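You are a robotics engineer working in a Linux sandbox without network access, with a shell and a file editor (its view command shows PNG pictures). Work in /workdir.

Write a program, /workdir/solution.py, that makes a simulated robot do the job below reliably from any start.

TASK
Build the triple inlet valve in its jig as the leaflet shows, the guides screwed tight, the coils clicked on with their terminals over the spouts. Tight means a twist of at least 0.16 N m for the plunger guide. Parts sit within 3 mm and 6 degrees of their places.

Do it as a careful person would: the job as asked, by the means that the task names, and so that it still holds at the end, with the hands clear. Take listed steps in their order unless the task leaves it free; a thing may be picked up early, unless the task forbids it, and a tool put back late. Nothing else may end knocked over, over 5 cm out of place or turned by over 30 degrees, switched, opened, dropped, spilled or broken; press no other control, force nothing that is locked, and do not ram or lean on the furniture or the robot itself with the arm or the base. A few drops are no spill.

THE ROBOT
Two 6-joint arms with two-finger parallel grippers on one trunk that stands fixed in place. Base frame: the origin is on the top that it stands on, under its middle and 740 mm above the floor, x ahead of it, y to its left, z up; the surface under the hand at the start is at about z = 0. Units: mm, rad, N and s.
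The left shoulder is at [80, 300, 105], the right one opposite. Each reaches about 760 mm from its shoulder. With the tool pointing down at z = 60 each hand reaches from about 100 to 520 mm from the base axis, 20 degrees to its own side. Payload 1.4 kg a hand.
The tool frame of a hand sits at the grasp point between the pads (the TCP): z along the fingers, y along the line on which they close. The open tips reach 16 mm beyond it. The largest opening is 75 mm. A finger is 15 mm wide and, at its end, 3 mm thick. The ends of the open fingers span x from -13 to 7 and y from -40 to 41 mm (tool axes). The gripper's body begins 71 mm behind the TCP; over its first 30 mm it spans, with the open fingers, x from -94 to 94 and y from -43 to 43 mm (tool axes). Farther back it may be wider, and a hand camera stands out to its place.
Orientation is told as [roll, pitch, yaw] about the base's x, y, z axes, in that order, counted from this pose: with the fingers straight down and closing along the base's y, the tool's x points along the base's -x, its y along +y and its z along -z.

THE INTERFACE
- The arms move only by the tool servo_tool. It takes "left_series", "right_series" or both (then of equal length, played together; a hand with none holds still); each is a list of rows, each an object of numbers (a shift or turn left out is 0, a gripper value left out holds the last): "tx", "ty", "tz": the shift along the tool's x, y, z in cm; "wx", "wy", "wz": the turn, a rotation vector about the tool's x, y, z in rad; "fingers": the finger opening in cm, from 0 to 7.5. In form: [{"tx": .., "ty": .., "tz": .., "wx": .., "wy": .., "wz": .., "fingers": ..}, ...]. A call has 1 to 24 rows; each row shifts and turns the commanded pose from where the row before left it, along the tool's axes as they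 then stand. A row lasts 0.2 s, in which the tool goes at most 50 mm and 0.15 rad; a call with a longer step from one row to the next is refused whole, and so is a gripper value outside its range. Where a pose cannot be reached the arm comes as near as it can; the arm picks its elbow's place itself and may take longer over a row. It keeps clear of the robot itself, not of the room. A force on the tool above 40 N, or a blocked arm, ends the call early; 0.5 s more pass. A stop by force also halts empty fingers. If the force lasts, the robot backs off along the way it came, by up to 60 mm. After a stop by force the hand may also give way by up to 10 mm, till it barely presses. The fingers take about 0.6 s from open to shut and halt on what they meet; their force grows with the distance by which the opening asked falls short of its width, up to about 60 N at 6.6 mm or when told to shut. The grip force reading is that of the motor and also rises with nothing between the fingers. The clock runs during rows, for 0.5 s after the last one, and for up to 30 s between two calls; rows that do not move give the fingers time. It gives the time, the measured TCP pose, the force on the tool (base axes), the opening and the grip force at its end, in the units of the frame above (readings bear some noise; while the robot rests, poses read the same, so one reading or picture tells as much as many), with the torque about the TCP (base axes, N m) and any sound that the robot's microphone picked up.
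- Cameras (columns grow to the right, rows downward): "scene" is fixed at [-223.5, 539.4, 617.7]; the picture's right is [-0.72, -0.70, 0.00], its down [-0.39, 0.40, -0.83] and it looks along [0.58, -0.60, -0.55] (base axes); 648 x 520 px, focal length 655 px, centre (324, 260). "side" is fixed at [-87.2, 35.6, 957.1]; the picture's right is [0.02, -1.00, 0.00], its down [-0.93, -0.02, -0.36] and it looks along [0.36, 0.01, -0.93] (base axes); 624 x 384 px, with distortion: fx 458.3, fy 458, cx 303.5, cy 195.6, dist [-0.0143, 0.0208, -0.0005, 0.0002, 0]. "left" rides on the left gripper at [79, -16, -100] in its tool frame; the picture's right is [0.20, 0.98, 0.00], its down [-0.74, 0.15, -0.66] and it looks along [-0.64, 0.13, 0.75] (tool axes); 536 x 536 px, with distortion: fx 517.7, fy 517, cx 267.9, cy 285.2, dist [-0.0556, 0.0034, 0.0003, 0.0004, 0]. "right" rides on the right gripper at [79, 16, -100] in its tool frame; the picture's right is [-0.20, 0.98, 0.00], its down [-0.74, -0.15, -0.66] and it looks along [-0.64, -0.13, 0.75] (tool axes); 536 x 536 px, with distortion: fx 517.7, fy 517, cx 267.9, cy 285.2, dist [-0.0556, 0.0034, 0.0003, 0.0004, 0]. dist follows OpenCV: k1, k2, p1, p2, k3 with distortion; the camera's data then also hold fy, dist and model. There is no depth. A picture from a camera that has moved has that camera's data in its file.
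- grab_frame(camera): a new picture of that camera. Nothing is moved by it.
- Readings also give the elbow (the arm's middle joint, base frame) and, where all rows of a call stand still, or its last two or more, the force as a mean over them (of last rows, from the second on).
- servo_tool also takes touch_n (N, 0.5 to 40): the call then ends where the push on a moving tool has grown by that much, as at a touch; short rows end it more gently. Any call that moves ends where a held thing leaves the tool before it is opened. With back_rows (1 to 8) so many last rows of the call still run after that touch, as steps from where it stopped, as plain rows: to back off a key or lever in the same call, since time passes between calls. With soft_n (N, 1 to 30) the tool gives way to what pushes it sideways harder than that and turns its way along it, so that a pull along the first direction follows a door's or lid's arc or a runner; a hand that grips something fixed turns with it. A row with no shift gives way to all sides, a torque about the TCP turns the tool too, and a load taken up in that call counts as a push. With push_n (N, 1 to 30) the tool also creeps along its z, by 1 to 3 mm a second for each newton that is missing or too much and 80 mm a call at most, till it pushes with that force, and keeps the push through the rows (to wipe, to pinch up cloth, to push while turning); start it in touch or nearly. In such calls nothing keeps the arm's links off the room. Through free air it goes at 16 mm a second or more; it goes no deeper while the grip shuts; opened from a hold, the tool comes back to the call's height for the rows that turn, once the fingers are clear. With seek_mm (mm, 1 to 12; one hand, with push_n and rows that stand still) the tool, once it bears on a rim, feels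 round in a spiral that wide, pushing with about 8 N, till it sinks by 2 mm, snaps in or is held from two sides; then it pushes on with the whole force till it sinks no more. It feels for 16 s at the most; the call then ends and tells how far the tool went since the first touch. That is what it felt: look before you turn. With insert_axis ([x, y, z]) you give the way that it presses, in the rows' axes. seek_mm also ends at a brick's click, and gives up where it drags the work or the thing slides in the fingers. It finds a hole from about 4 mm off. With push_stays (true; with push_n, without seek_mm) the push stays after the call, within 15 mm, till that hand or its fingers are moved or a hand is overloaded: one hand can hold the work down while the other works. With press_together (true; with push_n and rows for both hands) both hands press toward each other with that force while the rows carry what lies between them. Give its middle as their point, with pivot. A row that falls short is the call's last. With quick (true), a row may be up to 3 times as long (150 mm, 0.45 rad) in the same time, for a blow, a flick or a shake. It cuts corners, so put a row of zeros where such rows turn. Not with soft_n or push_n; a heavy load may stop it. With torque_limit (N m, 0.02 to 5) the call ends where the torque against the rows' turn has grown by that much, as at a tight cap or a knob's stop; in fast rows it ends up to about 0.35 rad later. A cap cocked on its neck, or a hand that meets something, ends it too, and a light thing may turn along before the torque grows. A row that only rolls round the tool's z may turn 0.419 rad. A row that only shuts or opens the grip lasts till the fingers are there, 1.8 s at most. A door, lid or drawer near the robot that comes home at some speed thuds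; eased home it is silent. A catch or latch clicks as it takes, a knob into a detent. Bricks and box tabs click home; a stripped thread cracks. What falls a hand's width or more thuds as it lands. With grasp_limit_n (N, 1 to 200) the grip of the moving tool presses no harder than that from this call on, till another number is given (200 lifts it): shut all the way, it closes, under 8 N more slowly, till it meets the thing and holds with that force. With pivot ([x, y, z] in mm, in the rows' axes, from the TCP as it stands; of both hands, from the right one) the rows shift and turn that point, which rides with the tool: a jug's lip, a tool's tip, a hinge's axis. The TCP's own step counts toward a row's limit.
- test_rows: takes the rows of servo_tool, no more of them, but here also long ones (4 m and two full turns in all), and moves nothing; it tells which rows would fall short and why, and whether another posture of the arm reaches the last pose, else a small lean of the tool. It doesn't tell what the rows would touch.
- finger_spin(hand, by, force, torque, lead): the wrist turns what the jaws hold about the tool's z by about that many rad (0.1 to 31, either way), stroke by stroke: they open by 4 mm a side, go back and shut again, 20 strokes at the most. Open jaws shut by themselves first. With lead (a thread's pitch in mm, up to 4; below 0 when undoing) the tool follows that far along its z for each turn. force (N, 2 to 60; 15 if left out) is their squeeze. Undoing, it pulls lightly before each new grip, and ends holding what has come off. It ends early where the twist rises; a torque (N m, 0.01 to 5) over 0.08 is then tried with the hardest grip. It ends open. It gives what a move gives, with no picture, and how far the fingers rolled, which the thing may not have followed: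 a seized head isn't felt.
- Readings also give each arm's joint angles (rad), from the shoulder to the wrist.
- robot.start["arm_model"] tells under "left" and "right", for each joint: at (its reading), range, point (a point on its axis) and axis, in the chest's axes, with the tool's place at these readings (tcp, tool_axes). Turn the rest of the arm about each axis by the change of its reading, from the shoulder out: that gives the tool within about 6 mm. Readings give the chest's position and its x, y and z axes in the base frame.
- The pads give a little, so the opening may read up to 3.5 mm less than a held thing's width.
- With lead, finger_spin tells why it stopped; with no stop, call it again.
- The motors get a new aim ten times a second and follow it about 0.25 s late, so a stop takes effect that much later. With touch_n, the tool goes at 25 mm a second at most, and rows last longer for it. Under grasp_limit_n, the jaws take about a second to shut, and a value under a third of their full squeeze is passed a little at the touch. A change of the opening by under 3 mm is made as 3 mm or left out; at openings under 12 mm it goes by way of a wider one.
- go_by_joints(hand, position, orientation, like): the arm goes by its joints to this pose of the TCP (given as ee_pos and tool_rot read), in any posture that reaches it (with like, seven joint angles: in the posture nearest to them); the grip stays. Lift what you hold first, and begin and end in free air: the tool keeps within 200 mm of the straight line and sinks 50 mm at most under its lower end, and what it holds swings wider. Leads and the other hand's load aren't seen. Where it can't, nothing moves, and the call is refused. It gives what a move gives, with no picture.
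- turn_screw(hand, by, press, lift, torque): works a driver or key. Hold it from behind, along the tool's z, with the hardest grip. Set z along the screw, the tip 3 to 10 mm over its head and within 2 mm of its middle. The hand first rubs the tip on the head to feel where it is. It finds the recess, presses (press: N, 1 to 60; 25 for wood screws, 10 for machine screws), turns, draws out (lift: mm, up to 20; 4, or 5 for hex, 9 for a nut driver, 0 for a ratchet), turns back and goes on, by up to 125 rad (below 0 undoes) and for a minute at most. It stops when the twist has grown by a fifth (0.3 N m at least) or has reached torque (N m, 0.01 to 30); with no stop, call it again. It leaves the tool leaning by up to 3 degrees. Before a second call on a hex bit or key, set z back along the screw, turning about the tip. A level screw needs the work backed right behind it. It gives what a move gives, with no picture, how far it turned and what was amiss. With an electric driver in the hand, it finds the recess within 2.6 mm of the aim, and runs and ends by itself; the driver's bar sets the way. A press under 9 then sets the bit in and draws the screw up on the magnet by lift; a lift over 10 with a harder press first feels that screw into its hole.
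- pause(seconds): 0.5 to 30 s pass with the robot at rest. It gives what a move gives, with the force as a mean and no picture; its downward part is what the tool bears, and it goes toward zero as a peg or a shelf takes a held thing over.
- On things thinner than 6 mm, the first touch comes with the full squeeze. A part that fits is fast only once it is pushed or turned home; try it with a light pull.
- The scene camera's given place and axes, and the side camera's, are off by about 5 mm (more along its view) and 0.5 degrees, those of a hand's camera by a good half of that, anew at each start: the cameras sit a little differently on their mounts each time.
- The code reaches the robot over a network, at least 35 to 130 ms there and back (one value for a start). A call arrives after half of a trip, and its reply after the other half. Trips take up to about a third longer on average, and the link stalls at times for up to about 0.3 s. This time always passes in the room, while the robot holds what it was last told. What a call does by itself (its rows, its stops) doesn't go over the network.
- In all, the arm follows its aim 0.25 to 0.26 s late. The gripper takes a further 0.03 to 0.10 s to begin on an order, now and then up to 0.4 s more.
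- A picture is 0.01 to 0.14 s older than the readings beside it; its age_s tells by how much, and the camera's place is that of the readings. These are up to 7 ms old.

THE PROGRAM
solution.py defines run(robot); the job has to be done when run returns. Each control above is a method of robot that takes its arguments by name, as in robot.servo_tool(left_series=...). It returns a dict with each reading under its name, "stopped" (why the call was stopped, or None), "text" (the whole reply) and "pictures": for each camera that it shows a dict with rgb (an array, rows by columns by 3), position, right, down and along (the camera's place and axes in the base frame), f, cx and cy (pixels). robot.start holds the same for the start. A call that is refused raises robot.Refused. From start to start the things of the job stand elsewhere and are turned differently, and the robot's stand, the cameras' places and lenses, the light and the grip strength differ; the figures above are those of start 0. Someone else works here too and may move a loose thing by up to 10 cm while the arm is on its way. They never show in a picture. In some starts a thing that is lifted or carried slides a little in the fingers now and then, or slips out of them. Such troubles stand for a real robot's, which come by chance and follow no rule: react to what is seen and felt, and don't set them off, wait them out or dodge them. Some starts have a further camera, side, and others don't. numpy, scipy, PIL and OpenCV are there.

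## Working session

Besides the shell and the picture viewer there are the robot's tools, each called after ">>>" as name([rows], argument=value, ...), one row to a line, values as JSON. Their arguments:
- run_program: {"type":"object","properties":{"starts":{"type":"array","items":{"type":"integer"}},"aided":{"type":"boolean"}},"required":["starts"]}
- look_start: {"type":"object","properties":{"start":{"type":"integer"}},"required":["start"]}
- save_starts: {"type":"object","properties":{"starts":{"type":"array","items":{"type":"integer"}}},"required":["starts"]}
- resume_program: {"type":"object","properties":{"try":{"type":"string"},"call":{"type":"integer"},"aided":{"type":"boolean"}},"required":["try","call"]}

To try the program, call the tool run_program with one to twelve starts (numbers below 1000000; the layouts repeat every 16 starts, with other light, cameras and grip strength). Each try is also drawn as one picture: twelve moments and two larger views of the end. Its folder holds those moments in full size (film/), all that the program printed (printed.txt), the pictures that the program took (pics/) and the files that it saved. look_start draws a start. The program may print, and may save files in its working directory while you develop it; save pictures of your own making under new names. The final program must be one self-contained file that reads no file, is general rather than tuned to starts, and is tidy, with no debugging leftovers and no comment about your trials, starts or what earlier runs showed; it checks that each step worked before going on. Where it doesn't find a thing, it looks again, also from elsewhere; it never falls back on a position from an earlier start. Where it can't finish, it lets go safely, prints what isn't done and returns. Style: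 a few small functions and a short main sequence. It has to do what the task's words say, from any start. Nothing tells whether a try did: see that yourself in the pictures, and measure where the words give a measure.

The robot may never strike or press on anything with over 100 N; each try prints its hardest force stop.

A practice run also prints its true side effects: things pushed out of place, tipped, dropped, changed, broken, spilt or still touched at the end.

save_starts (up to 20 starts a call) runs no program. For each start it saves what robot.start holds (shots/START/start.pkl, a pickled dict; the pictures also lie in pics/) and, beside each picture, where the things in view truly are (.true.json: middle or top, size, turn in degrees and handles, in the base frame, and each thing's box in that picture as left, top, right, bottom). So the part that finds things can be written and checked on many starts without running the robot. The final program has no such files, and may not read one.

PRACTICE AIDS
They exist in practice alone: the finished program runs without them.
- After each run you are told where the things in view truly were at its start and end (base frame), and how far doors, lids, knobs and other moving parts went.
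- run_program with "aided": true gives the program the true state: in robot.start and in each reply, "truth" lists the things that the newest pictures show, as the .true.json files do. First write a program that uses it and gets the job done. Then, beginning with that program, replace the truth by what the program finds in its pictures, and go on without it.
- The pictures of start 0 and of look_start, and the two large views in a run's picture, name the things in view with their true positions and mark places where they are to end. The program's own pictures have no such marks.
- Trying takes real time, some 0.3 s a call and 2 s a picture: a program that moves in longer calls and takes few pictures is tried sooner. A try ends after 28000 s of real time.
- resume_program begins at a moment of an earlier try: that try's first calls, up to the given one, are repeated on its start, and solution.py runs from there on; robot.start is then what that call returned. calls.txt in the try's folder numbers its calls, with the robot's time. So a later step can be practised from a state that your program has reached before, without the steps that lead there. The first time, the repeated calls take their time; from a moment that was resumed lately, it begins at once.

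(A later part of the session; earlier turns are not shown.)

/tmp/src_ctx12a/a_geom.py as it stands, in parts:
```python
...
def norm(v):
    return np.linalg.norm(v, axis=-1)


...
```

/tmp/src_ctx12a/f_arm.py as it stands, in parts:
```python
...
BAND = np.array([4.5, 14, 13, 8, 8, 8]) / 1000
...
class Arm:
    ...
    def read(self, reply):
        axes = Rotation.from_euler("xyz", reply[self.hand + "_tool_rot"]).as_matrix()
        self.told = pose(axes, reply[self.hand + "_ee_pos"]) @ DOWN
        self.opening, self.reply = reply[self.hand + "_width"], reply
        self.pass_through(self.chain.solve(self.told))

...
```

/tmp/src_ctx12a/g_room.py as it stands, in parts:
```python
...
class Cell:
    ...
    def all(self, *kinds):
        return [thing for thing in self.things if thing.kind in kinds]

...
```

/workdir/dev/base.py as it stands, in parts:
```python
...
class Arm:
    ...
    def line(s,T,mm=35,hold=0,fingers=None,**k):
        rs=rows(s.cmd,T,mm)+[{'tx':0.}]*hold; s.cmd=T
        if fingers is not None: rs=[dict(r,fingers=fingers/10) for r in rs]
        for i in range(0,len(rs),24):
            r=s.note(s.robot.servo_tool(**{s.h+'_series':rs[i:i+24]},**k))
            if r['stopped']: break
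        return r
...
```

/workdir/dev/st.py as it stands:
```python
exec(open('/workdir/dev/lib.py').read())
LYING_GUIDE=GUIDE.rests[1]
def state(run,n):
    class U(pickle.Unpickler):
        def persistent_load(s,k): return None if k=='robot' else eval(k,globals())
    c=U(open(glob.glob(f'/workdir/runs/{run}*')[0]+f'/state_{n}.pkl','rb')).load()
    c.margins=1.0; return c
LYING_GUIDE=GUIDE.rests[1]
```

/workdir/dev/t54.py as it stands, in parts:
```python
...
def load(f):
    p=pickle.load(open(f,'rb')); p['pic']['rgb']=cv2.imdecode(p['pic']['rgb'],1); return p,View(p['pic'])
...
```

```bash
cd /workdir && cat > dev/t56.py <<'E'
exec(open('/workdir/dev/st.py').read())
R={}
for d in sorted(glob.glob(f'runs/{sys.argv[1]}_*')):
    out,DATA=pickle.load(open(d+'/lead.pkl','rb'))
    for name in sorted({o[0] for o in out}):
        o=[x for x in out if x[0]==name]; R.setdefault(name,[]).extend(o)
        print(d[-3:],name,' '.join(f"{x[1][0]}{x[2]}/{norm(x[3][:,:2]).max():.1f}" for x in o))
for name,o in R.items(): print(name,'nudges',np.mean([x[2] for x in o]),'fails',np.mean([x[2]>=8 for x in o]),'lat',np.percentile([norm(x[3][:,:2]).max() for x in o],[50,75,90,100]))
# regress the lag
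for d in sorted(glob.glob(f'runs/{sys.argv[1]}_*'))[:3]:
  out,DATA=pickle.load(open(d+'/lead.pkl','rb'))
  for hand in ('left','right'):
    D=[x for x in DATA if x[0]==hand]; line=[]
    for j in range(6):
        S=[(x[3][j],x[6][j],np.sign(x[3][j]-x[1][j]),x[4][j]-x[3][j]) for x in D if abs(x[3][j]-x[1][j])>0.004]; S=np.array(S)
        y=S[:,3]*1000; A0=np.c_[np.ones(len(S)),S[:,2]]; A1=np.c_[A0,S[:,0],S[:,1]]
        r=[np.std(y-A@np.linalg.lstsq(A,y,rcond=None)[0]) for A in (A0,A1)]; c=np.linalg.lstsq(A1,y,rcond=None)[0]
        line.append(f"j{j} {r[0]:.1f}>{r[1]:.1f} b{c[1]:.0f} q{c[2]:.0f} t{c[3]:.0f}")
    print(d[-3:],hand[0],' | '.join(line))
E
python3 dev/t56.py 057
```

```text
449 v0 l4/0.8 l1/1.2 l2/0.5 l2/1.2 l8/0.6 r3/1.5 r1/1.4 r4/1.1 r3/2.5 r8/1.8
449 v1 l3/1.9 l6/2.1 l8/0.3 l6/0.6 l4/0.8 r4/1.7 r4/0.8 r8/1.8 r8/1.8 r4/0.8
450 v0 l3/1.2 l3/0.8 l4/0.8 l2/0.9 l2/1.4 r2/1.5 r1/0.7 r7/0.6 r0/0.4 r8/1.3
450 v1 l4/0.7 l2/0.9 l7/1.6 l5/1.3 l8/2.3 r2/1.4 r2/1.5 r5/1.3 r6/1.6 r8/0.9
465 v0 l3/1.4 l4/1.9 l5/1.9 l8/1.7 l3/1.7 r5/0.9 r2/0.7 r2/1.1 r2/1.3 r2/1.1
465 v1 l7/1.7 l8/1.3 l1/1.3 l8/1.6 l6/1.3 r1/0.6 r7/0.3 r7/0.7 r5/0.4 r8/1.7
470 v0 l2/0.8 l1/1.8 l2/1.6 l8/2.7 l5/0.7 r3/1.6 r1/1.3 r2/1.0 r5/1.4 r8/1.0
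470 v1 l2/2.8 l4/2.3 l5/2.3 l8/1.5 l8/1.1 r4/1.1 r4/2.1 r8/3.4 r8/1.8 r8/1.3
653 v0 l1/0.6 l3/0.4 l1/1.4 l8/1.0 l7/0.5 r1/0.6 r3/1.2 r1/2.0 r1/1.6 r3/2.7
653 v1 l3/1.3 l3/1.0 l6/1.2 l5/0.3 l8/1.8 r3/1.2 r7/1.5 r8/0.5 r8/2.2 r8/3.2
657 v0 l4/0.9 l4/1.3 l4/0.8 l0/0.6 l0/1.2 r4/1.6 r4/2.1 r1/1.8 r1/0.7 r0/0.9
657 v1 l2/0.8 l1/1.6 l8/1.0 l8/1.6 l6/0.8 r1/0.8 r8/1.2 r5/1.3 r5/1.1 r6/1.1
v0 nudges 3.2 fails 0.11666666666666667 lat [1.17 1.56 1.87 2.75]
v1 nudges 5.5 fails 0.3333333333333333 lat [1.3  1.72 2.25 3.43]
449 l j0 3.8>2.5 b2 q5 t0 | j1 10.5>10.4 b6 q2 t-2 | j2 11.7>11.2 b4 q7 t32 | j3 6.9>6.4 b3 q28 t9 | j4 4.5>3.8 b-0 q13740 t20564 | j5 5.6>5.4 b3 q4 t11602
449 r j0 6.0>4.1 b1 q7 t0 | j1 8.3>8.1 b8 q-38 t13 | j2 9.3>9.2 b3 q-2 t3 | j3 7.6>7.1 b1 q25 t-7 | j4 7.5>5.4 b-1 q24214 t36475 | j5 6.6>6.2 b3 q0 t142948
450 l j0 2.1>2.1 b5 q-1 t0 | j1 7.2>7.1 b6 q-10 t5 | j2 8.8>8.6 b7 q4 t7 | j3 6.4>6.0 b3 q22 t-2 | j4 5.6>4.8 b-2 q13004 t19459 | j5 4.1>3.9 b5 q2 t-75096
450 r j0 2.9>2.9 b4 q1 t0 | j1 9.7>9.6 b5 q-14 t4 | j2 8.3>8.3 b6 q1 t3 | j3 6.7>6.5 b5 q16 t1 | j4 6.4>5.6 b-2 q8797 t13075 | j5 4.3>4.2 b4 q2 t32779
465 l j0 3.5>3.3 b2 q-2 t0 | j1 9.0>8.2 b5 q-32 t14 | j2 9.3>7.7 b5 q14 t17 | j3 6.2>4.8 b2 q42 t23 | j4 5.4>4.7 b1 q16297 t24401 | j5 7.7>4.9 b2 q4 t-86211
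465 r j0 5.9>5.2 b2 q4 t0 | j1 10.2>9.8 b4 q16 t-8 | j2 7.4>7.0 b6 q-3 t18 | j3 6.7>6.2 b4 q25 t-4 | j4 7.6>5.3 b-0 q40445 t60677 | j5 7.7>6.1 b3 q9 t218348
```

```bash
cd /workdir && cat > dev/t57.py <<'E'
import glob,re,sys
import numpy as np
np.set_printoptions(suppress=True,precision=1,linewidth=170)
seqs=[]
for run in ('046','047','049','050','056'):
  for d in sorted(glob.glob(f'/workdir/runs/{run}_*')):
    L=open(d+'/log.txt').read().split('\n'); on=False
    for i,l in enumerate(L):
        m=re.search(r'insert (\w+) ([\d.]+)',l)
        if m and 'TROUBLE' not in l: on=True; kind=m[2]; s=[]
        elif on and 'offset' in l:
            if 'glide' in L[i-1]: s.append([float(x) for x in re.search(r'\[([^\]]*)\] yaw',l)[1].split()])
            elif s: seqs.append((d[-12:],kind,np.array(s))); s=[]
        elif on and ('let_go' in l or 'TROUBLE' in l or 'click' in l): on=False
for kind in ('12','8','9.2','35','26'):
    S=[s for s in seqs if s[1]==kind]; mx=np.array([np.linalg.norm(s[2][:,:2],axis=1).max() for s in S])
    print(kind,len(S),np.percentile(mx,[50,75,90,97,100]))
    if kind=='35':
        for i in np.argsort(-mx)[:12]: print('  ',S[i][0],' '.join(f'({x:.1f} {y:.1f} {z:.0f})' for x,y,z in S[i][2]))
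E
python3 dev/t57.py; sed -n 1,52p src/d_parts.py
```

```text
12 60 [0.9 1.1 1.4 1.7 2.1]
8 181 [0.9 1.3 1.8 2.3 3.2]
9.2 175 [0.9 1.3 1.6 1.9 4. ]
35 179 [1.3 1.8 2.9 5.  9.9]
   047_start450 (-2.2 -0.8 29) (-3.5 -7.9 17) (-4.2 -9.0 10) (-2.4 -6.1 5) (-2.7 -5.7 4) (-3.0 -5.5 4) (-2.6 -4.9 3)
   047_start450 (-3.7 -7.4 25) (-4.3 -8.4 18) (-3.8 -7.7 10) (-2.7 -5.8 5) (-2.7 -5.7 4) (-2.7 -5.2 4) (-2.5 -4.8 4)
   047_start450 (-3.8 -6.1 26) (-4.8 -7.2 19) (-4.7 -7.5 11) (-3.6 -5.8 5) (-3.3 -4.7 4) (-3.1 -4.4 4) (-3.3 -4.0 3)
   056_start664 (-3.9 -3.6 21) (-4.0 -6.5 14) (-3.0 -5.9 5) (-1.9 -2.4 2) (-2.4 -1.9 1)
   047_start450 (-2.2 0.9 30) (-4.7 -4.5 18) (-4.5 -5.4 11) (-3.7 -4.5 4) (-3.7 -4.4 4) (-2.5 -2.3 4)
   047_start450 (-0.8 -0.1 31) (-2.5 -3.9 22) (-2.2 -4.6 15) (-2.3 -4.6 5) (-2.3 -4.0 5) (-1.9 -3.3 4)
   056_start657 (-0.7 -0.3 30) (-2.4 -4.1 21) (-2.3 -4.3 13) (-2.2 -3.1 4) (-1.3 -0.9 4) (-1.1 -0.4 3) (-0.7 0.5 3)
   050_start476 (-4.0 -1.2 33) (-4.7 -0.5 23) (-4.2 0.6 16) (-3.9 0.5 7) (-3.3 -0.4 1)
   047_start450 (-1.8 -3.3 28) (-2.1 -3.8 21) (-2.2 -3.9 12) (-1.4 -2.3 4) (-1.9 -2.3 2) (-2.0 -2.3 1) (-1.8 -2.0 1)
   049_start461 (-1.6 2.4 31) (-2.2 2.7 23) (-2.5 2.8 15) (-2.5 3.0 5) (-0.9 1.0 0)
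   056_start653 (-0.4 3.9 31) (0.2 2.2 24) (0.3 2.1 15) (0.8 2.7 10) (0.9 2.6 1) (0.9 2.6 1) (1.0 2.6 1)
   050_start477 (-0.9 -2.3 30) (-2.6 -2.7 20) (-2.2 -2.3 15) (-1.9 -2.0 8) (-0.9 -0.8 -0)
26 179 [0.8 1.1 1.5 2.4 4. ]
# ---------------------------------------------------------------- the things of the job

PITCH = 55.0
ALONG_X = turn(Y * 90 * DEG)
ALONG_Y = turn(X * -90 * DEG)


def jig_model():
    """The plate with its label, cradles, screws and pin; the spouts are to point along -x."""
    parts = model(box((-49.6, 49.6), (-99.4, 99.4), (0, 8)), box((-48, -36), (-50, 50), (7, 8.05)))
    for s in (1, -1):
        bar = [(75.8, 8), (87.8, 8), (87.8, 20), (78.3, 20), (75.8, 17.4)]
        parts += model(Block([(x, s * y, z) for x in (-28.8, 28.8) for y, z in bar]))
        for t in (1, -1):
            cheek = [(16.8, 8), (28.8, 8), (28.8, 20), (19.3, 20), (16.8, 17.4)]
            parts += model(Block([(t * x, s * y, z) for y in (66.8, 75.8) for x, z in cheek]))
            parts += placed(shift(t * 41, s * 91), model(rod(4.05, 7, 8.2, [2])))
    return parts + placed(shift(-24, -27.5), model(rod(4.95, 8, 19.7)))


def rack_model():
    parts = model(box((-62.4, 62.4), (-17.8, 17.8), (0, 15.8)))
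    return parts + [(rod(4, 15, 15.85, [2]), shift(x)) for x in (-40, 0, 40)]


def body_model():
    cup = model(Lathe([(0, 10.5), (14.9, 10.5), (14.9, 24.8), (14.4, 24.9), (14.4, 32.5), (13.2, 33), (11.86, 33),
                       (11.86, 26), (0, 26)], [2, 6]))
    spout = model(Lathe([(0, 14), (5.35, 14), (5.35, 31.5), (6.2, 31.5), (4.85, 39.1), (0, 39.1)], [3, 4]))
    parts = model(box((-15.8, 15.8), (-75, 75), (0, 10.5)))
    for y in (-PITCH, 0, PITCH):
        parts += placed(shift(0, y), cup) + placed(shift(0, y, 7) @ inv(ALONG_X), spout)
    parts += placed(shift(0, 27.5, 13.3) @ ALONG_X, model(rod(12.5, 9.5, 35.7, [2]), rod(9, 35, 35.8, [2])))
    return parts + placed(shift(0, 0, 13.2) @ ALONG_Y, model(rod(9, -PITCH, PITCH, [])))


def diaphragm_model():
    return model(Lathe([(0, 1.6), (11.1, 1.6), (11.1, 3.3), (9.1, 3.3), (9.1, 4.45), (6, 4.45), (6, 18.8), (4.75, 19.2),
                        (3.4, 18.3), (3.4, 10), (0, 10)], [1, 2, 4, 5, 6, 7]))


def plunger_model():
    """The lower end has a black band."""
    return model(Lathe([(0, 0), (2.3, 0), (3.15, 0.9), (3.15, 4.1), (3.15, 29.1), (2.3, 30.1), (0, 30.1)],
                       [2, 3, 4, 5]))


def guide_model():
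    return model(Lathe([(0, 25), (7.5, 25), (7.5, 9.1), (16, 9.1), (16, 0), (17.9, 0), (18.5, 13.7), (10.25, 13.7),
                        (10.25, 24.1), (6, 24.1), (6, 49.4), (4.4, 51.1), (0, 51.1)], [2, 4, 5, 6, 7, 8, 10, 11]))
```

```bash
cd /workdir && cat > dev/t58.py <<'E'
exec(open('/workdir/dev/st.py').read())
np.set_printoptions(precision=0,formatter={'float':lambda x:f'{x:4.0f}'})
shown=0
for s in ('449','470','450'):
  out,DATA=pickle.load(open(f'runs/057_start{s}/lead.pkl','rb'))
  i=0
  while i<len(DATA):
    j=i
    while j<len(DATA) and len(DATA[j][2])==3 and (DATA[j][2][1]==DATA[j][2][2]).all(): j+=1
    blk=sum(1 for x in DATA[:i] if np.allclose(x[5],np.outer((-0.8,0.8),BAND)) and x[0]==DATA[i][0] and len(x[2])>4)
    if j-i>=8 and DATA[i][0]=='right' and shown<3 and not any(np.allclose(x[5],np.outer((-0.8,0.8),BAND)) and x[0]=='right' for x in DATA[max(0,i-30):i]):
        shown+=1; print(s,DATA[i][0],'q',(DATA[i][3]*100),'lead-',DATA[i][5][0]*1000,'lead+',DATA[i][5][1]*1000)
        for x in DATA[i:j+3]: print('   cmd-q0',(x[2][-1]-x[1])*1000,'kick',(x[2][0]-x[2][-1])*1000*(len(x[2])==3),'moved',(x[3]-x[1])*1000,'lag',(x[4]-x[3])*1000)
    i=max(j,i+1)
E
python3 dev/t58.py
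```

```text
449 right q [ 103  -92   74  161   10  -59] lead- [  -3  -15  -10   -6  -10   -4] lead+ [   6    8    9    7    6    9]
   cmd-q0 [   1   -4   -0  -10   -2  -20] kick [   0    0    0   -3    0   -3] moved [  -2   -1    9  -11   -1  -20] lag [   3   -3  -10    1   -1    0]
   cmd-q0 [   1  -18   -0    2   -2   22] kick [   0   -6    0    0    0    3] moved [  -3   -8    7   -1    1    8] lag [   4  -10   -7    3   -3   14]
   cmd-q0 [   1   -3   -0   -9   12   20] kick [   0    0    0   -3    3    3] moved [   1   -1    6   -4    5    9] lag [   0   -2   -6   -5    7   11]
   cmd-q0 [   1   -3   -0  -10   -2   17] kick [   0    0    0   -3    0    3] moved [   1    0    4  -14   -2    8] lag [   1   -3   -5    4   -0    8]
   cmd-q0 [   1  -18   -0   11   -2    4] kick [   0   -6    0    3    0    0] moved [  -1   -4    3    6    1   -2] lag [   3  -15   -4    5   -3    5]
   cmd-q0 [   1   -3  -16    2   -2    4] kick [   0    0   -5    0    0    0] moved [  -0    0  -17    4   -1    1] lag [   2   -3    1   -2   -1    2]
   cmd-q0 [   1   14    1   11   -2    4] kick [   0    6    0    3    0    0] moved [   0    6   -0   15    1    0] lag [   1    9    2   -4   -3    3]
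   cmd-q0 [   1   -3    1  -12   -2    4] kick [   0    0    0   -3    0    0] moved [  -0   -1    1   -2   -0   -1] lag [   1   -2    0  -10   -1    4]
   cmd-q0 [  10   -4   39  -37  -19   -8] kick [  -0    0   -0    0    0    0] moved [   4   -0   34  -31   -5   -4] lag [   6   -4    5   -7  -14   -4]
   cmd-q0 [  10  -21   46  -42  -18    2] kick [  -0    0   -0    0    0    0] moved [   2   -2   36  -31   -2    1] lag [   8  -19   10  -12  -15    1]
   cmd-q0 [   9  -23   49  -46  -15    2] kick [  -0    0   -0    0    0    0] moved [   1  -10   48  -42    1   -1] lag [   9  -13    1   -4  -16    3]
449 right q [  95 -109  100  151   -3   18] lead- [   4   -8    5    0   -1    6] lead+ [   8    5   -2   -5  -10    7]
   cmd-q0 [   6   20    1   -3  -13    7] kick [   0    6    0   -3   -3    0] moved [   1   13    1   -1   -9   -1] lag [   5    6   -0   -2   -5    7]
   cmd-q0 [   6   -1    2   -5   -7   -7] kick [   0    0    0   -7    0   -3] moved [   0   -2    2   -8    1   -1] lag [   6    1    0    3   -8   -6]
   cmd-q0 [   6    3    3   -2   -7  -12] kick [   0    0    0    3    0   -7] moved [   0    2   -2    3    1   -7] lag [   6    1    5   -5   -8   -5]
   cmd-q0 [   6   -0    2   -2   -7   -9] kick [   0    0    0    0    0   -3] moved [   3   -2    1   -3   -2   -5] lag [   3    1    1    1   -5   -4]
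   cmd-q0 [   4    2    3   -3   -8   -1] kick [   0    0    0    3    0    0] moved [  -0    1   -0    1    1   -1] lag [   4    1    3   -4   -9   -0]
   cmd-q0 [   4    2    3   -2   -8    4] kick [   0    0    0    0    0    3] moved [  -1   -1    2   -3   -0    0] lag [   5    3    1    2   -8    4]
   cmd-q0 [   4    2    3   -1   -8    0] kick [   0    0    0    3    0    0] moved [  -1    0   -0    0    0   -1] lag [   4    2    4   -1   -8    1]
   cmd-q0 [   4    2    3    1   -8    8] kick [   0    0    0    7    0    3] moved [   1   -0   -0    0   -0    1] lag [   3    3    4    0   -8    7]
   cmd-q0 [   6  -17   47  -35  -13   23] kick [  -0    0   -0    0    0   -0] moved [   1   -1   35  -22   -5   12] lag [   5  -16   11  -13   -8   11]
   cmd-q0 [   6  -18   45  -45   -8   13] kick [  -0    0   -0    0    0   -0] moved [   3   -3   37  -37   -2    8] lag [   3  -15    8   -8   -6    6]
   cmd-q0 [   4  -15   41  -40  -10    3] kick [   0    0   -0    0    0   -0] moved [   0   -0   28  -26   -6    1] lag [   4  -15   13  -14   -4    2]
449 right q [ 110  -88   66  163   -3   22] lead- [   4  -11    6    3    6    5] lead+ [   7   -1    1   -5   -5    6]
   cmd-q0 [   5   11    3   -0   -3    5] kick [   0    6    0   -3   -3    0] moved [   0    3    5   -3    0   -2] lag [   5    8   -2    3   -4    7]
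   cmd-q0 [   5   10    2   -1   -9   15] kick [   0    6    0   -3   -7    3] moved [   1    1    2   -4   -5    4] lag [   4    9   -0    3   -4   11]
   cmd-q0 [   5   11    2   -1  -10   23] kick [   0   13    0    0   -3    3] moved [  -0   12   -6    3   -3   13] lag [   5   -2    8   -5   -7   10]
   cmd-q0 [   5  -13    4   -1   -8  -13] kick [   0   -6    0    0    0   -3] moved [  -0    0   -8    6   -0  -12] lag [   6  -13   11   -7   -8   -0]
   cmd-q0 [   5   -5    6   -2   -8   -3] kick [   0    0    0    0    0   -3] moved [  -0   -1    3   -1    1   -2] lag [   5   -4    3   -1   -9   -1]
   cmd-q0 [   5   -2    6   -1   -8   -6] kick [   0    0    0   -3    0   -7] moved [   1    1    5   -0   -2   -8] lag [   4   -3    1   -0   -7    2]
   cmd-q0 [   5   -2    1   -3   -9   13] kick [   0    0   -5    0    0    3] moved [  -0    2   -2   -1   -3    5] lag [   5   -4    3   -2   -6    9]
   cmd-q0 [   5  -14    3   -2  -10   21] kick [   0   -6    0   -3    0    3] moved [  -0   -1    2   -2   -0   12] lag [   6  -13    1    0   -9    9]
   cmd-q0 [   8  -40   66  -54   -9    1] kick [  -0    0   -0    0    0    0] moved [   3  -15   45  -36   -7    1] lag [   5  -25   21  -18   -3   -0]
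   cmd-q0 [   6  -32   65  -55  -10   -0] kick [  -0    0   -0    0   -0    0] moved [   1   -8   43  -37   -4   -1] lag [   5  -24   22  -18   -6    1]
   cmd-q0 [   5  -30   63  -53   -6   -0] kick [  -0    0   -0    0   -0    0] moved [   0   -8   46  -38   -3    1] lag [   5  -22   16  -16   -3   -1]
```

```bash
cd /workdir && wc -l src/* && cat src/m_main.py && cat src/l_task.py
```

```text
  115 src/a_geom.py
  102 src/b_solid.py
  110 src/c_view.py
  146 src/d_parts.py
   57 src/e_chain.py
  212 src/f_arm.py
  251 src/g_room.py
  150 src/h_measure.py
  109 src/i_survey.py
  193 src/j_search.py
  157 src/k_handle.py
  145 src/l_task.py
  192 src/m_main.py
 1939 total
STIFFNESS = np.array([80, 80, 80, 20, 10, 10.0])  # N m / rad


def click(arm, coil):
    """Presses the held coil straight down, harder step by step, till it is heard to snap on."""
    for force in range(4, 37, 4):
        if not arm.snapped:
            points, axes = arm.chain.joints(arm.q)
            torques = np.cross(axes, coil.world[:3, 3] - points) @ Z * -force / 1000
            arm.send([arm.q + arm.led(0) + torques / STIFFNESS] * 3)
    if not arm.snapped:
        raise Trouble("the coil does not click on")


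def easiest(cell, kind):
    """The loose part of a kind that is easiest to grip."""
    loose = [thing for thing in cell.things if thing.kind.upright is kind and not thing.done]
    return min(loose, key=lambda t: grip_costs(cell, t, [t.pose]).min() + cell.dice.uniform(0, 2))


def confirm(cell, thing, seat, supports, arm=None):
    """Checks that a thing sits in its seat, from where the arm is or from elsewhere.

    From straight above, an empty diaphragm looks much like one with its plunger."""
    if not arm or thing.kind is PLUNGER and slant(arm.tool @ arm.mount, thing.middle) < 0.3:
        arm = go_and_see(cell, thing.middle, (170, 210), 0.4)
    for tries_left in (2, 1, 0):
        if look(cell, arm, *supports, thing, least=0.43)[-1]:
            twist = 0 if thing.kind.is_round else yaw_of(inv(seat()) @ thing.pose)
            if offset_from(thing, seat())[0] < 2 and abs(twist) < 4 * DEG:
                thing.done = True
                return thing
        elif not tries_left:
            cell.lose(thing)
        if tries_left:
            arm = go_and_see(cell, thing.middle, (170, 210), 0.4)
    raise Trouble("the " + thing.kind.name + " does not sit in its place")


def fit(cell, kind, seat, entry, supports):
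    """Makes sure that the uppermost support is still there, puts a part on it and checks that; returns the part."""
    *lower, top = supports
    if top.kind in (BODY, DIAPHRAGM, PLUNGER):
        confirm(cell, top, lambda: top.pose, lower)
    thing = easiest(cell, kind)
    there = seat_costs(cell, thing, [seat()], entry + 14, supports, kind)
    if thing.kind is LYING_PLUNGER:
        rack_up(cell, thing)
    elif thing.kind is not kind:
        stand_up(cell, thing, there)
    arm, _, spin = fetch(cell, thing, [seat()], there)
    arm.snapped = False
    insert(cell, arm, lambda: seat() @ spin, entry, supports)
    if kind is COIL:
        click(arm, thing)
    let_go(arm, seat() @ spin, SEATED, rise_for(kind))
    return confirm(cell, thing, seat, supports, arm)


def stack(cell, y):
    """The jig, the body and what has been fitted to the body's cup at y, from the bottom up."""
    body = cell.all(BODY)[0]
    return [*cell.all(JIG), body, *(t for kind in (DIAPHRAGM, PLUNGER, GUIDE) for t in cell.all(kind)
                                    if t.done and offset_from(t, body.pose @ shift(0, y))[0] < 10)]


def fit_body(cell):
    jig = cell.all(JIG)[0]
    return fit(cell, BODY, lambda: jig.pose @ shift(z=8), 12, [jig])


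def fit_diaphragm(cell, y):
    below = stack(cell, y)
    return fit(cell, DIAPHRAGM, lambda: below[1].pose @ shift(0, y, 26), 8, below)


def fit_plunger(cell, y):
    below = stack(cell, y)
    return fit(cell, PLUNGER, lambda: pose(below[1].pose[:3, :3], apply(below[2].pose, 10 * Z)), 9.2, below)


def fit_guide(cell, y):
    below = stack(cell, y)
    guide = fit(cell, GUIDE, lambda: below[1].pose @ shift(0, y, THREAD_START), 35, below)
    guide.covers = below[2:]
    cell.things = [thing for thing in cell.things if thing not in guide.covers]
    return guide


def screw_guide(cell, y):
    jig, body, guide = stack(cell, y)
    arm = screw_on(cell, guide, body)
    guide.put(body.pose @ shift(0, y, THREAD_END) @ turn(Z * yaw_of(inv(body.pose) @ guide.pose)), SEATED)
    return confirm(cell, guide, lambda: body.pose @ shift(0, y, THREAD_END), [jig, body], arm)


def fit_coil(cell, y):
    below = stack(cell, y)
    return fit(cell, COIL, lambda: pose(below[1].pose[:3, :3], apply(below[2].pose, 24.6 * Z)), 26, below)


CUPS = {"right": -PITCH, "middle": 0.0, "left": PITCH}
STEPS = [("put the valve body in the jig", fit_body, ())] + [
    (words.format(cup), action, (y,))
    for stage in ([("put in the {} diaphragm", fit_diaphragm)], [("put in the {} plunger", fit_plunger)],
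                  [("set on the {} guide", fit_guide), ("screw the {} guide tight", screw_guide)],
                  [("click on the {} coil", fit_coil)])
    for cup, y in CUPS.items() for words, action in stage]


def put_away(cell, arm, go_back):
    """Puts the held thing back where it came from, if it is to, or on a free spot."""
    thing = arm.load
    to_rack = go_back and thing.kind is PLUNGER
    spots = list(thing.source @ thing.kind.spins) if go_back else []
    spots += [] if to_rack else around(free_spots(cell, thing, 8), 12)
    rise(arm, 40)
    costs = pose_costs(cell, arm, spots @ inv(thing.pose), arm.grip.width + 9, 50, [thing], -3)
    spot = spots[np.argmin(costs)]
    if to_rack:
        into_rack(cell, arm, spot)
    else:
        set_down(cell, arm, spot)


def free_hands(cell):
    """Puts down what the hands hold, or notes it as lost, and lifts them clear."""
    for arm in cell.arms:
        for go_back in (True, True, False, False):
            if arm.load and is_gripping(arm):
                with contextlib.suppress(Trouble):
                    put_away(cell, arm, go_back)
        if arm.load:
            cell.lose(arm.load)
            arm.load = None
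        if arm.tool[2, 3] < 115:
            if arm.grip and arm.opening < arm.grip.width + 5:
                release(arm)
            rise(arm, 50)
        if arm.opening < 70 and clearance(cell, arm, arm.q[None], 75).min() > 10:
            arm.set_fingers(75)


def rise(arm, height):
    """Lifts the hand straight up, as far as the arm allows."""
    path = arm.solve(np.array([shift(z=z) @ arm.tool for z in np.arange(5, height + 1, 5)]))
    path = list(itertools.takewhile(lambda q: arm.chain.leeway(q) > 0, path))
    if path:
        arm.follow(path, 8)


def undone(cell):
    """The steps that have not been done, or whose parts have left their places since."""
    return [task for task in STEPS if task not in cell.results or not cell.results[task].done]


def persist(cell, goal):
    """Does a step, and before it any that has come undone.

    After a mishap it frees the hands, finds the parts again and starts the step otherwise."""
    cell.margins, patience = 1.0, 12.0
    for arm in cell.arms:
        arm.shunned = []
    while goal in undone(cell):
        task = _, action, arguments = undone(cell)[0]
        try:
            find_parts(cell)
            cell.results[task] = action(cell, *arguments)
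            continue
        except Unreachable as trouble:
            cell.margins, patience, reason = 0.5 * cell.margins, patience - 1 / 16, trouble
        except Trouble as trouble:
            patience, reason = 0 if isinstance(trouble, Missing) else patience - 1, trouble
            for arm in cell.arms:
                if norm(arm.q - parked(arm)) > 0.2:
                    arm.shunned.append((arm.q, 0.33, 35))
        free_hands(cell)
        if patience <= 0:
            raise reason


def run(robot):
    cell = Cell(robot)
    try:
        survey(cell)
        for task in STEPS:
            persist(cell, task)
    except (Trouble, robot.Refused) as trouble:
        print(f"Stopped, as {trouble}. Not done:", "; ".join(words for words, *_ in undone(cell)))
    for arm in cell.arms:
        with contextlib.suppress(Trouble):
            travel(cell, arm, parked(arm))
# ---------------------------------------------------------------- the steps of the job

SEATED = spread(0.8, 0.8, 0.15, 0.2, 0.2, 0.5)


def offset_from(thing, seat):
    """How far a thing is beside its seat, and above it."""
    x, y, z = apply(inv(seat), thing.world[:3, 3])
    return np.hypot(x, y), z


def insert(cell, arm, seat, entry, supports, aim=0.4):
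    """Lines the held thing up over its seat and lowers it from the height `entry`, where it meets the rim.

    `seat` is a function, for the seat moves with every new picture of its supports."""
    thing = arm.load

    def above(height):
        return shift(z=height) @ seat() @ inv(thing.pose)

    travel(cell, arm, arm.solve(above(entry + 14)), entry + 14)
    for _ in range(4):
        if check_hold(cell, arm, *supports) & {BODY, DIAPHRAGM}:
            raise Trouble("a part under the " + thing.kind.name + " is gone")
        arm.glide(above(entry + 4))
        for _ in range(4):
            check_hold(cell, arm, *supports)
            beside, height = offset_from(thing, seat())
            if beside < 1.25 * aim and abs(height - entry - 2.5) < 1.5:
                break
            arm.settle(above(entry + 2.5), aim, point=thing.pose[:3, 3])
        for height in (*np.arange(entry - 3, 0, -8), 0, -2.5, -5):
            arm.glide(above(height), 4, free=False)
            if not 1 < offset_from(thing, seat())[1] < height + 6.5:
                break
        check_hold(cell, arm, *supports)
        beside, height = offset_from(thing, seat())
        if beside < 3.5 and height < 3:
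            return
        arm.glide(shift(z=entry + 8 - height) @ arm.tool, 6)
    raise Trouble("the " + thing.kind.name + " does not go into its place")


def into_rack(cell, arm, hole):
    rack = cell.all(RACK)[0]
    offset = inv(rack.pose) @ hole
    insert(cell, arm, lambda: rack.pose @ offset, 11, [rack], 0.6)
    let_go(arm, rack.pose @ offset, IN_RACK, rise_for(PLUNGER))


def rack_up(cell, plunger):
    """Takes a lying plunger with a leaning hand and stands it in a free hole of the rack."""
    others = [t for t in cell.all(PLUNGER, LYING_PLUNGER) if t is not plunger]
    free = [hole for hole in rack_holes(cell) if all(t.distance(apply(hole, 14 * Z))[0] > 6 for t in others)]
    if not free:
        raise Trouble("the rack has no free hole")
    holes = around(free, 24)
    places = np.array(holes) @ inv(LYING_PLUNGER.lie)
    arm, place, _ = fetch(cell, plunger, places, seat_costs(cell, plunger, places, 30))
    plunger.kind, plunger.source = PLUNGER, holes[place]
    put_in_hand(plunger, plunger.pose @ LYING_PLUNGER.lie)
    into_rack(cell, arm, holes[place])


def stand_up(cell, thing, there):
    """Takes a lying part with a leaning hand and sets it down so that it drops upright."""
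    upright, lie, spots = thing.kind.upright, thing.kind.lie, free_spots(cell, thing, 12)
    onward = (grip_costs(cell, thing, spots, kind=upright).min(-1) + there.min(-1)).min((1, 2)).clip(max=60)
    stands, tilts = around(spots, 8), np.radians([14, 24])
    tipped = [shift(z=1 - apply(T, upright.corners)[:, 2].min()) @ T for T in map(turn, np.outer(tilts, lie[1, :3]))]
    places = [stand @ T @ inv(lie) for stand in stands for T in tipped]
    extra = np.add.outer(np.repeat(onward, 8), 8 * tilts).reshape(-1, 1, 1, 1)
    arm, place, _ = fetch(cell, thing, places, seat_costs(cell, thing, places, 55) + extra)
    set_down(cell, arm, places[place], upright, stands[place // len(tilts)])


THREAD_START, THREAD_END, THREAD_PITCH = 32.2, 26.0, 2.0
COLLAR = GUIDE.grips[0]
UPRIGHT = COLLAR.holds[0]
TIGHT = 0.4  # N m as read: the 0.16 that is asked for, the wrist's friction and a reserve


def stroke_spins(cell, arm, guide):
    """The longest clockwise run of spins through which the upright hand can turn a guide."""
    tools = guide.pose @ GUIDE.spins @ UPRIGHT
    order = np.argsort(arm.solve(tools)[:, 5])
    able = pose_costs(cell, arm, tools[order], COLLAR.width + 9, without=[guide], margin=1.5) < 9
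    runs = [list(run) for ok, run in itertools.groupby(order, dict(zip(order, able)).get) if ok]
    return max(runs, key=len, default=[])


def swing(arm, guide, angles, lead=0.0, **options):
    """Turns the upright hand about a guide's axis; with a lead it follows the thread and bears on it."""
    sink = np.array([shift(z=lead * ((angle - angles[0]) / (2 * np.pi) - 0.6)) for angle in angles])
    return arm.follow(arm.solve(guide.pose @ sink @ turns(Z, angles) @ UPRIGHT), free=not lead, **options)


def spin_of(arm, guide, angles):
    """The angle by which the hand stands turned about a guide, within a run of angles."""
    middle = np.mean(angles)
    return middle + yaw_of(turn(Z * -middle) @ inv(guide.pose) @ arm.tool @ inv(UPRIGHT))


def swing_back(arm, guide, angles, which):
    """Turns the opened hand about a guide, to one of the angles."""
    arm.set_fingers(COLLAR.width + 9)
    swing(arm, guide, np.linspace(spin_of(arm, guide, angles), angles[which], 16), pace=42)


def tighten(arm, guide, angles):
    """Turns on in small steps with the hardest grip; tells whether the twist was reached."""
    for angle in np.arange(spin_of(arm, guide, angles), angles[-1], -2.5 * DEG)[1:24]:
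        swing(arm, guide, np.array([angle]), THREAD_PITCH, grasp_limit_n=200)
        if arm.reply[arm.hand + "_torque"][2] > TIGHT:
            return True
    return False


def screw_on(cell, guide, body):
    """Runs a guide down its thread, stroke by stroke, and tightens it."""
    runs = [stroke_spins(cell, arm, guide) for arm in cell.arms]
    side = int(len(runs[1]) > len(runs[0]))
    arm, spins = cell.arms[side], runs[side]
    costs = grip_costs(cell, guide, [guide.pose])[0, side][:, spins]
    if len(spins) < 4 or np.isinf(costs.min()):
        raise Unreachable("no room to turn the plunger guide")
    hold, start = best(costs + 0.05 * np.arange(len(spins)))
    angles = np.unwrap(np.array(spins) * 15 * DEG)
    reach_for(cell, arm, guide, COLLAR, turn(Z * angles[start]) @ COLLAR.holds[hold])
    for _ in range(10 + 120 // len(spins)):
        swing_back(arm, guide, angles, 0)
        close_on(cell, arm, guide, turn(Z * angles[0]) @ UPRIGHT, 1.1)
        height = offset_from(guide, body.pose)[1]
        near_end = height + THREAD_PITCH * (angles[-1] - angles[0]) / (2 * np.pi) < THREAD_END + 1
        whole = swing(arm, guide, angles, THREAD_PITCH, pace=20 if near_end else 42, torque_limit=0.15)
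        sunk = min(THREAD_PITCH * (angles[0] - spin_of(arm, guide, angles)) / (2 * np.pi), height - THREAD_END)
        guide.put(guide.pose @ shift(z=-sunk), spread(0.7, 0.7, 0.4, 0.2, 0.2, 0.5))
        if not whole and is_gripping(arm) and height - sunk < THREAD_END + 1.5 and tighten(arm, guide, angles):
            hold, end = best(costs + abs(angles - spin_of(arm, guide, angles)))
            swing_back(arm, guide, angles, end)
            arm.glide(shift(z=rise_for(GUIDE)) @ guide.pose @ turn(Z * angles[end]) @ COLLAR.holds[hold], 9)
            return arm
    raise Trouble("the plunger guide does not become tight")
```

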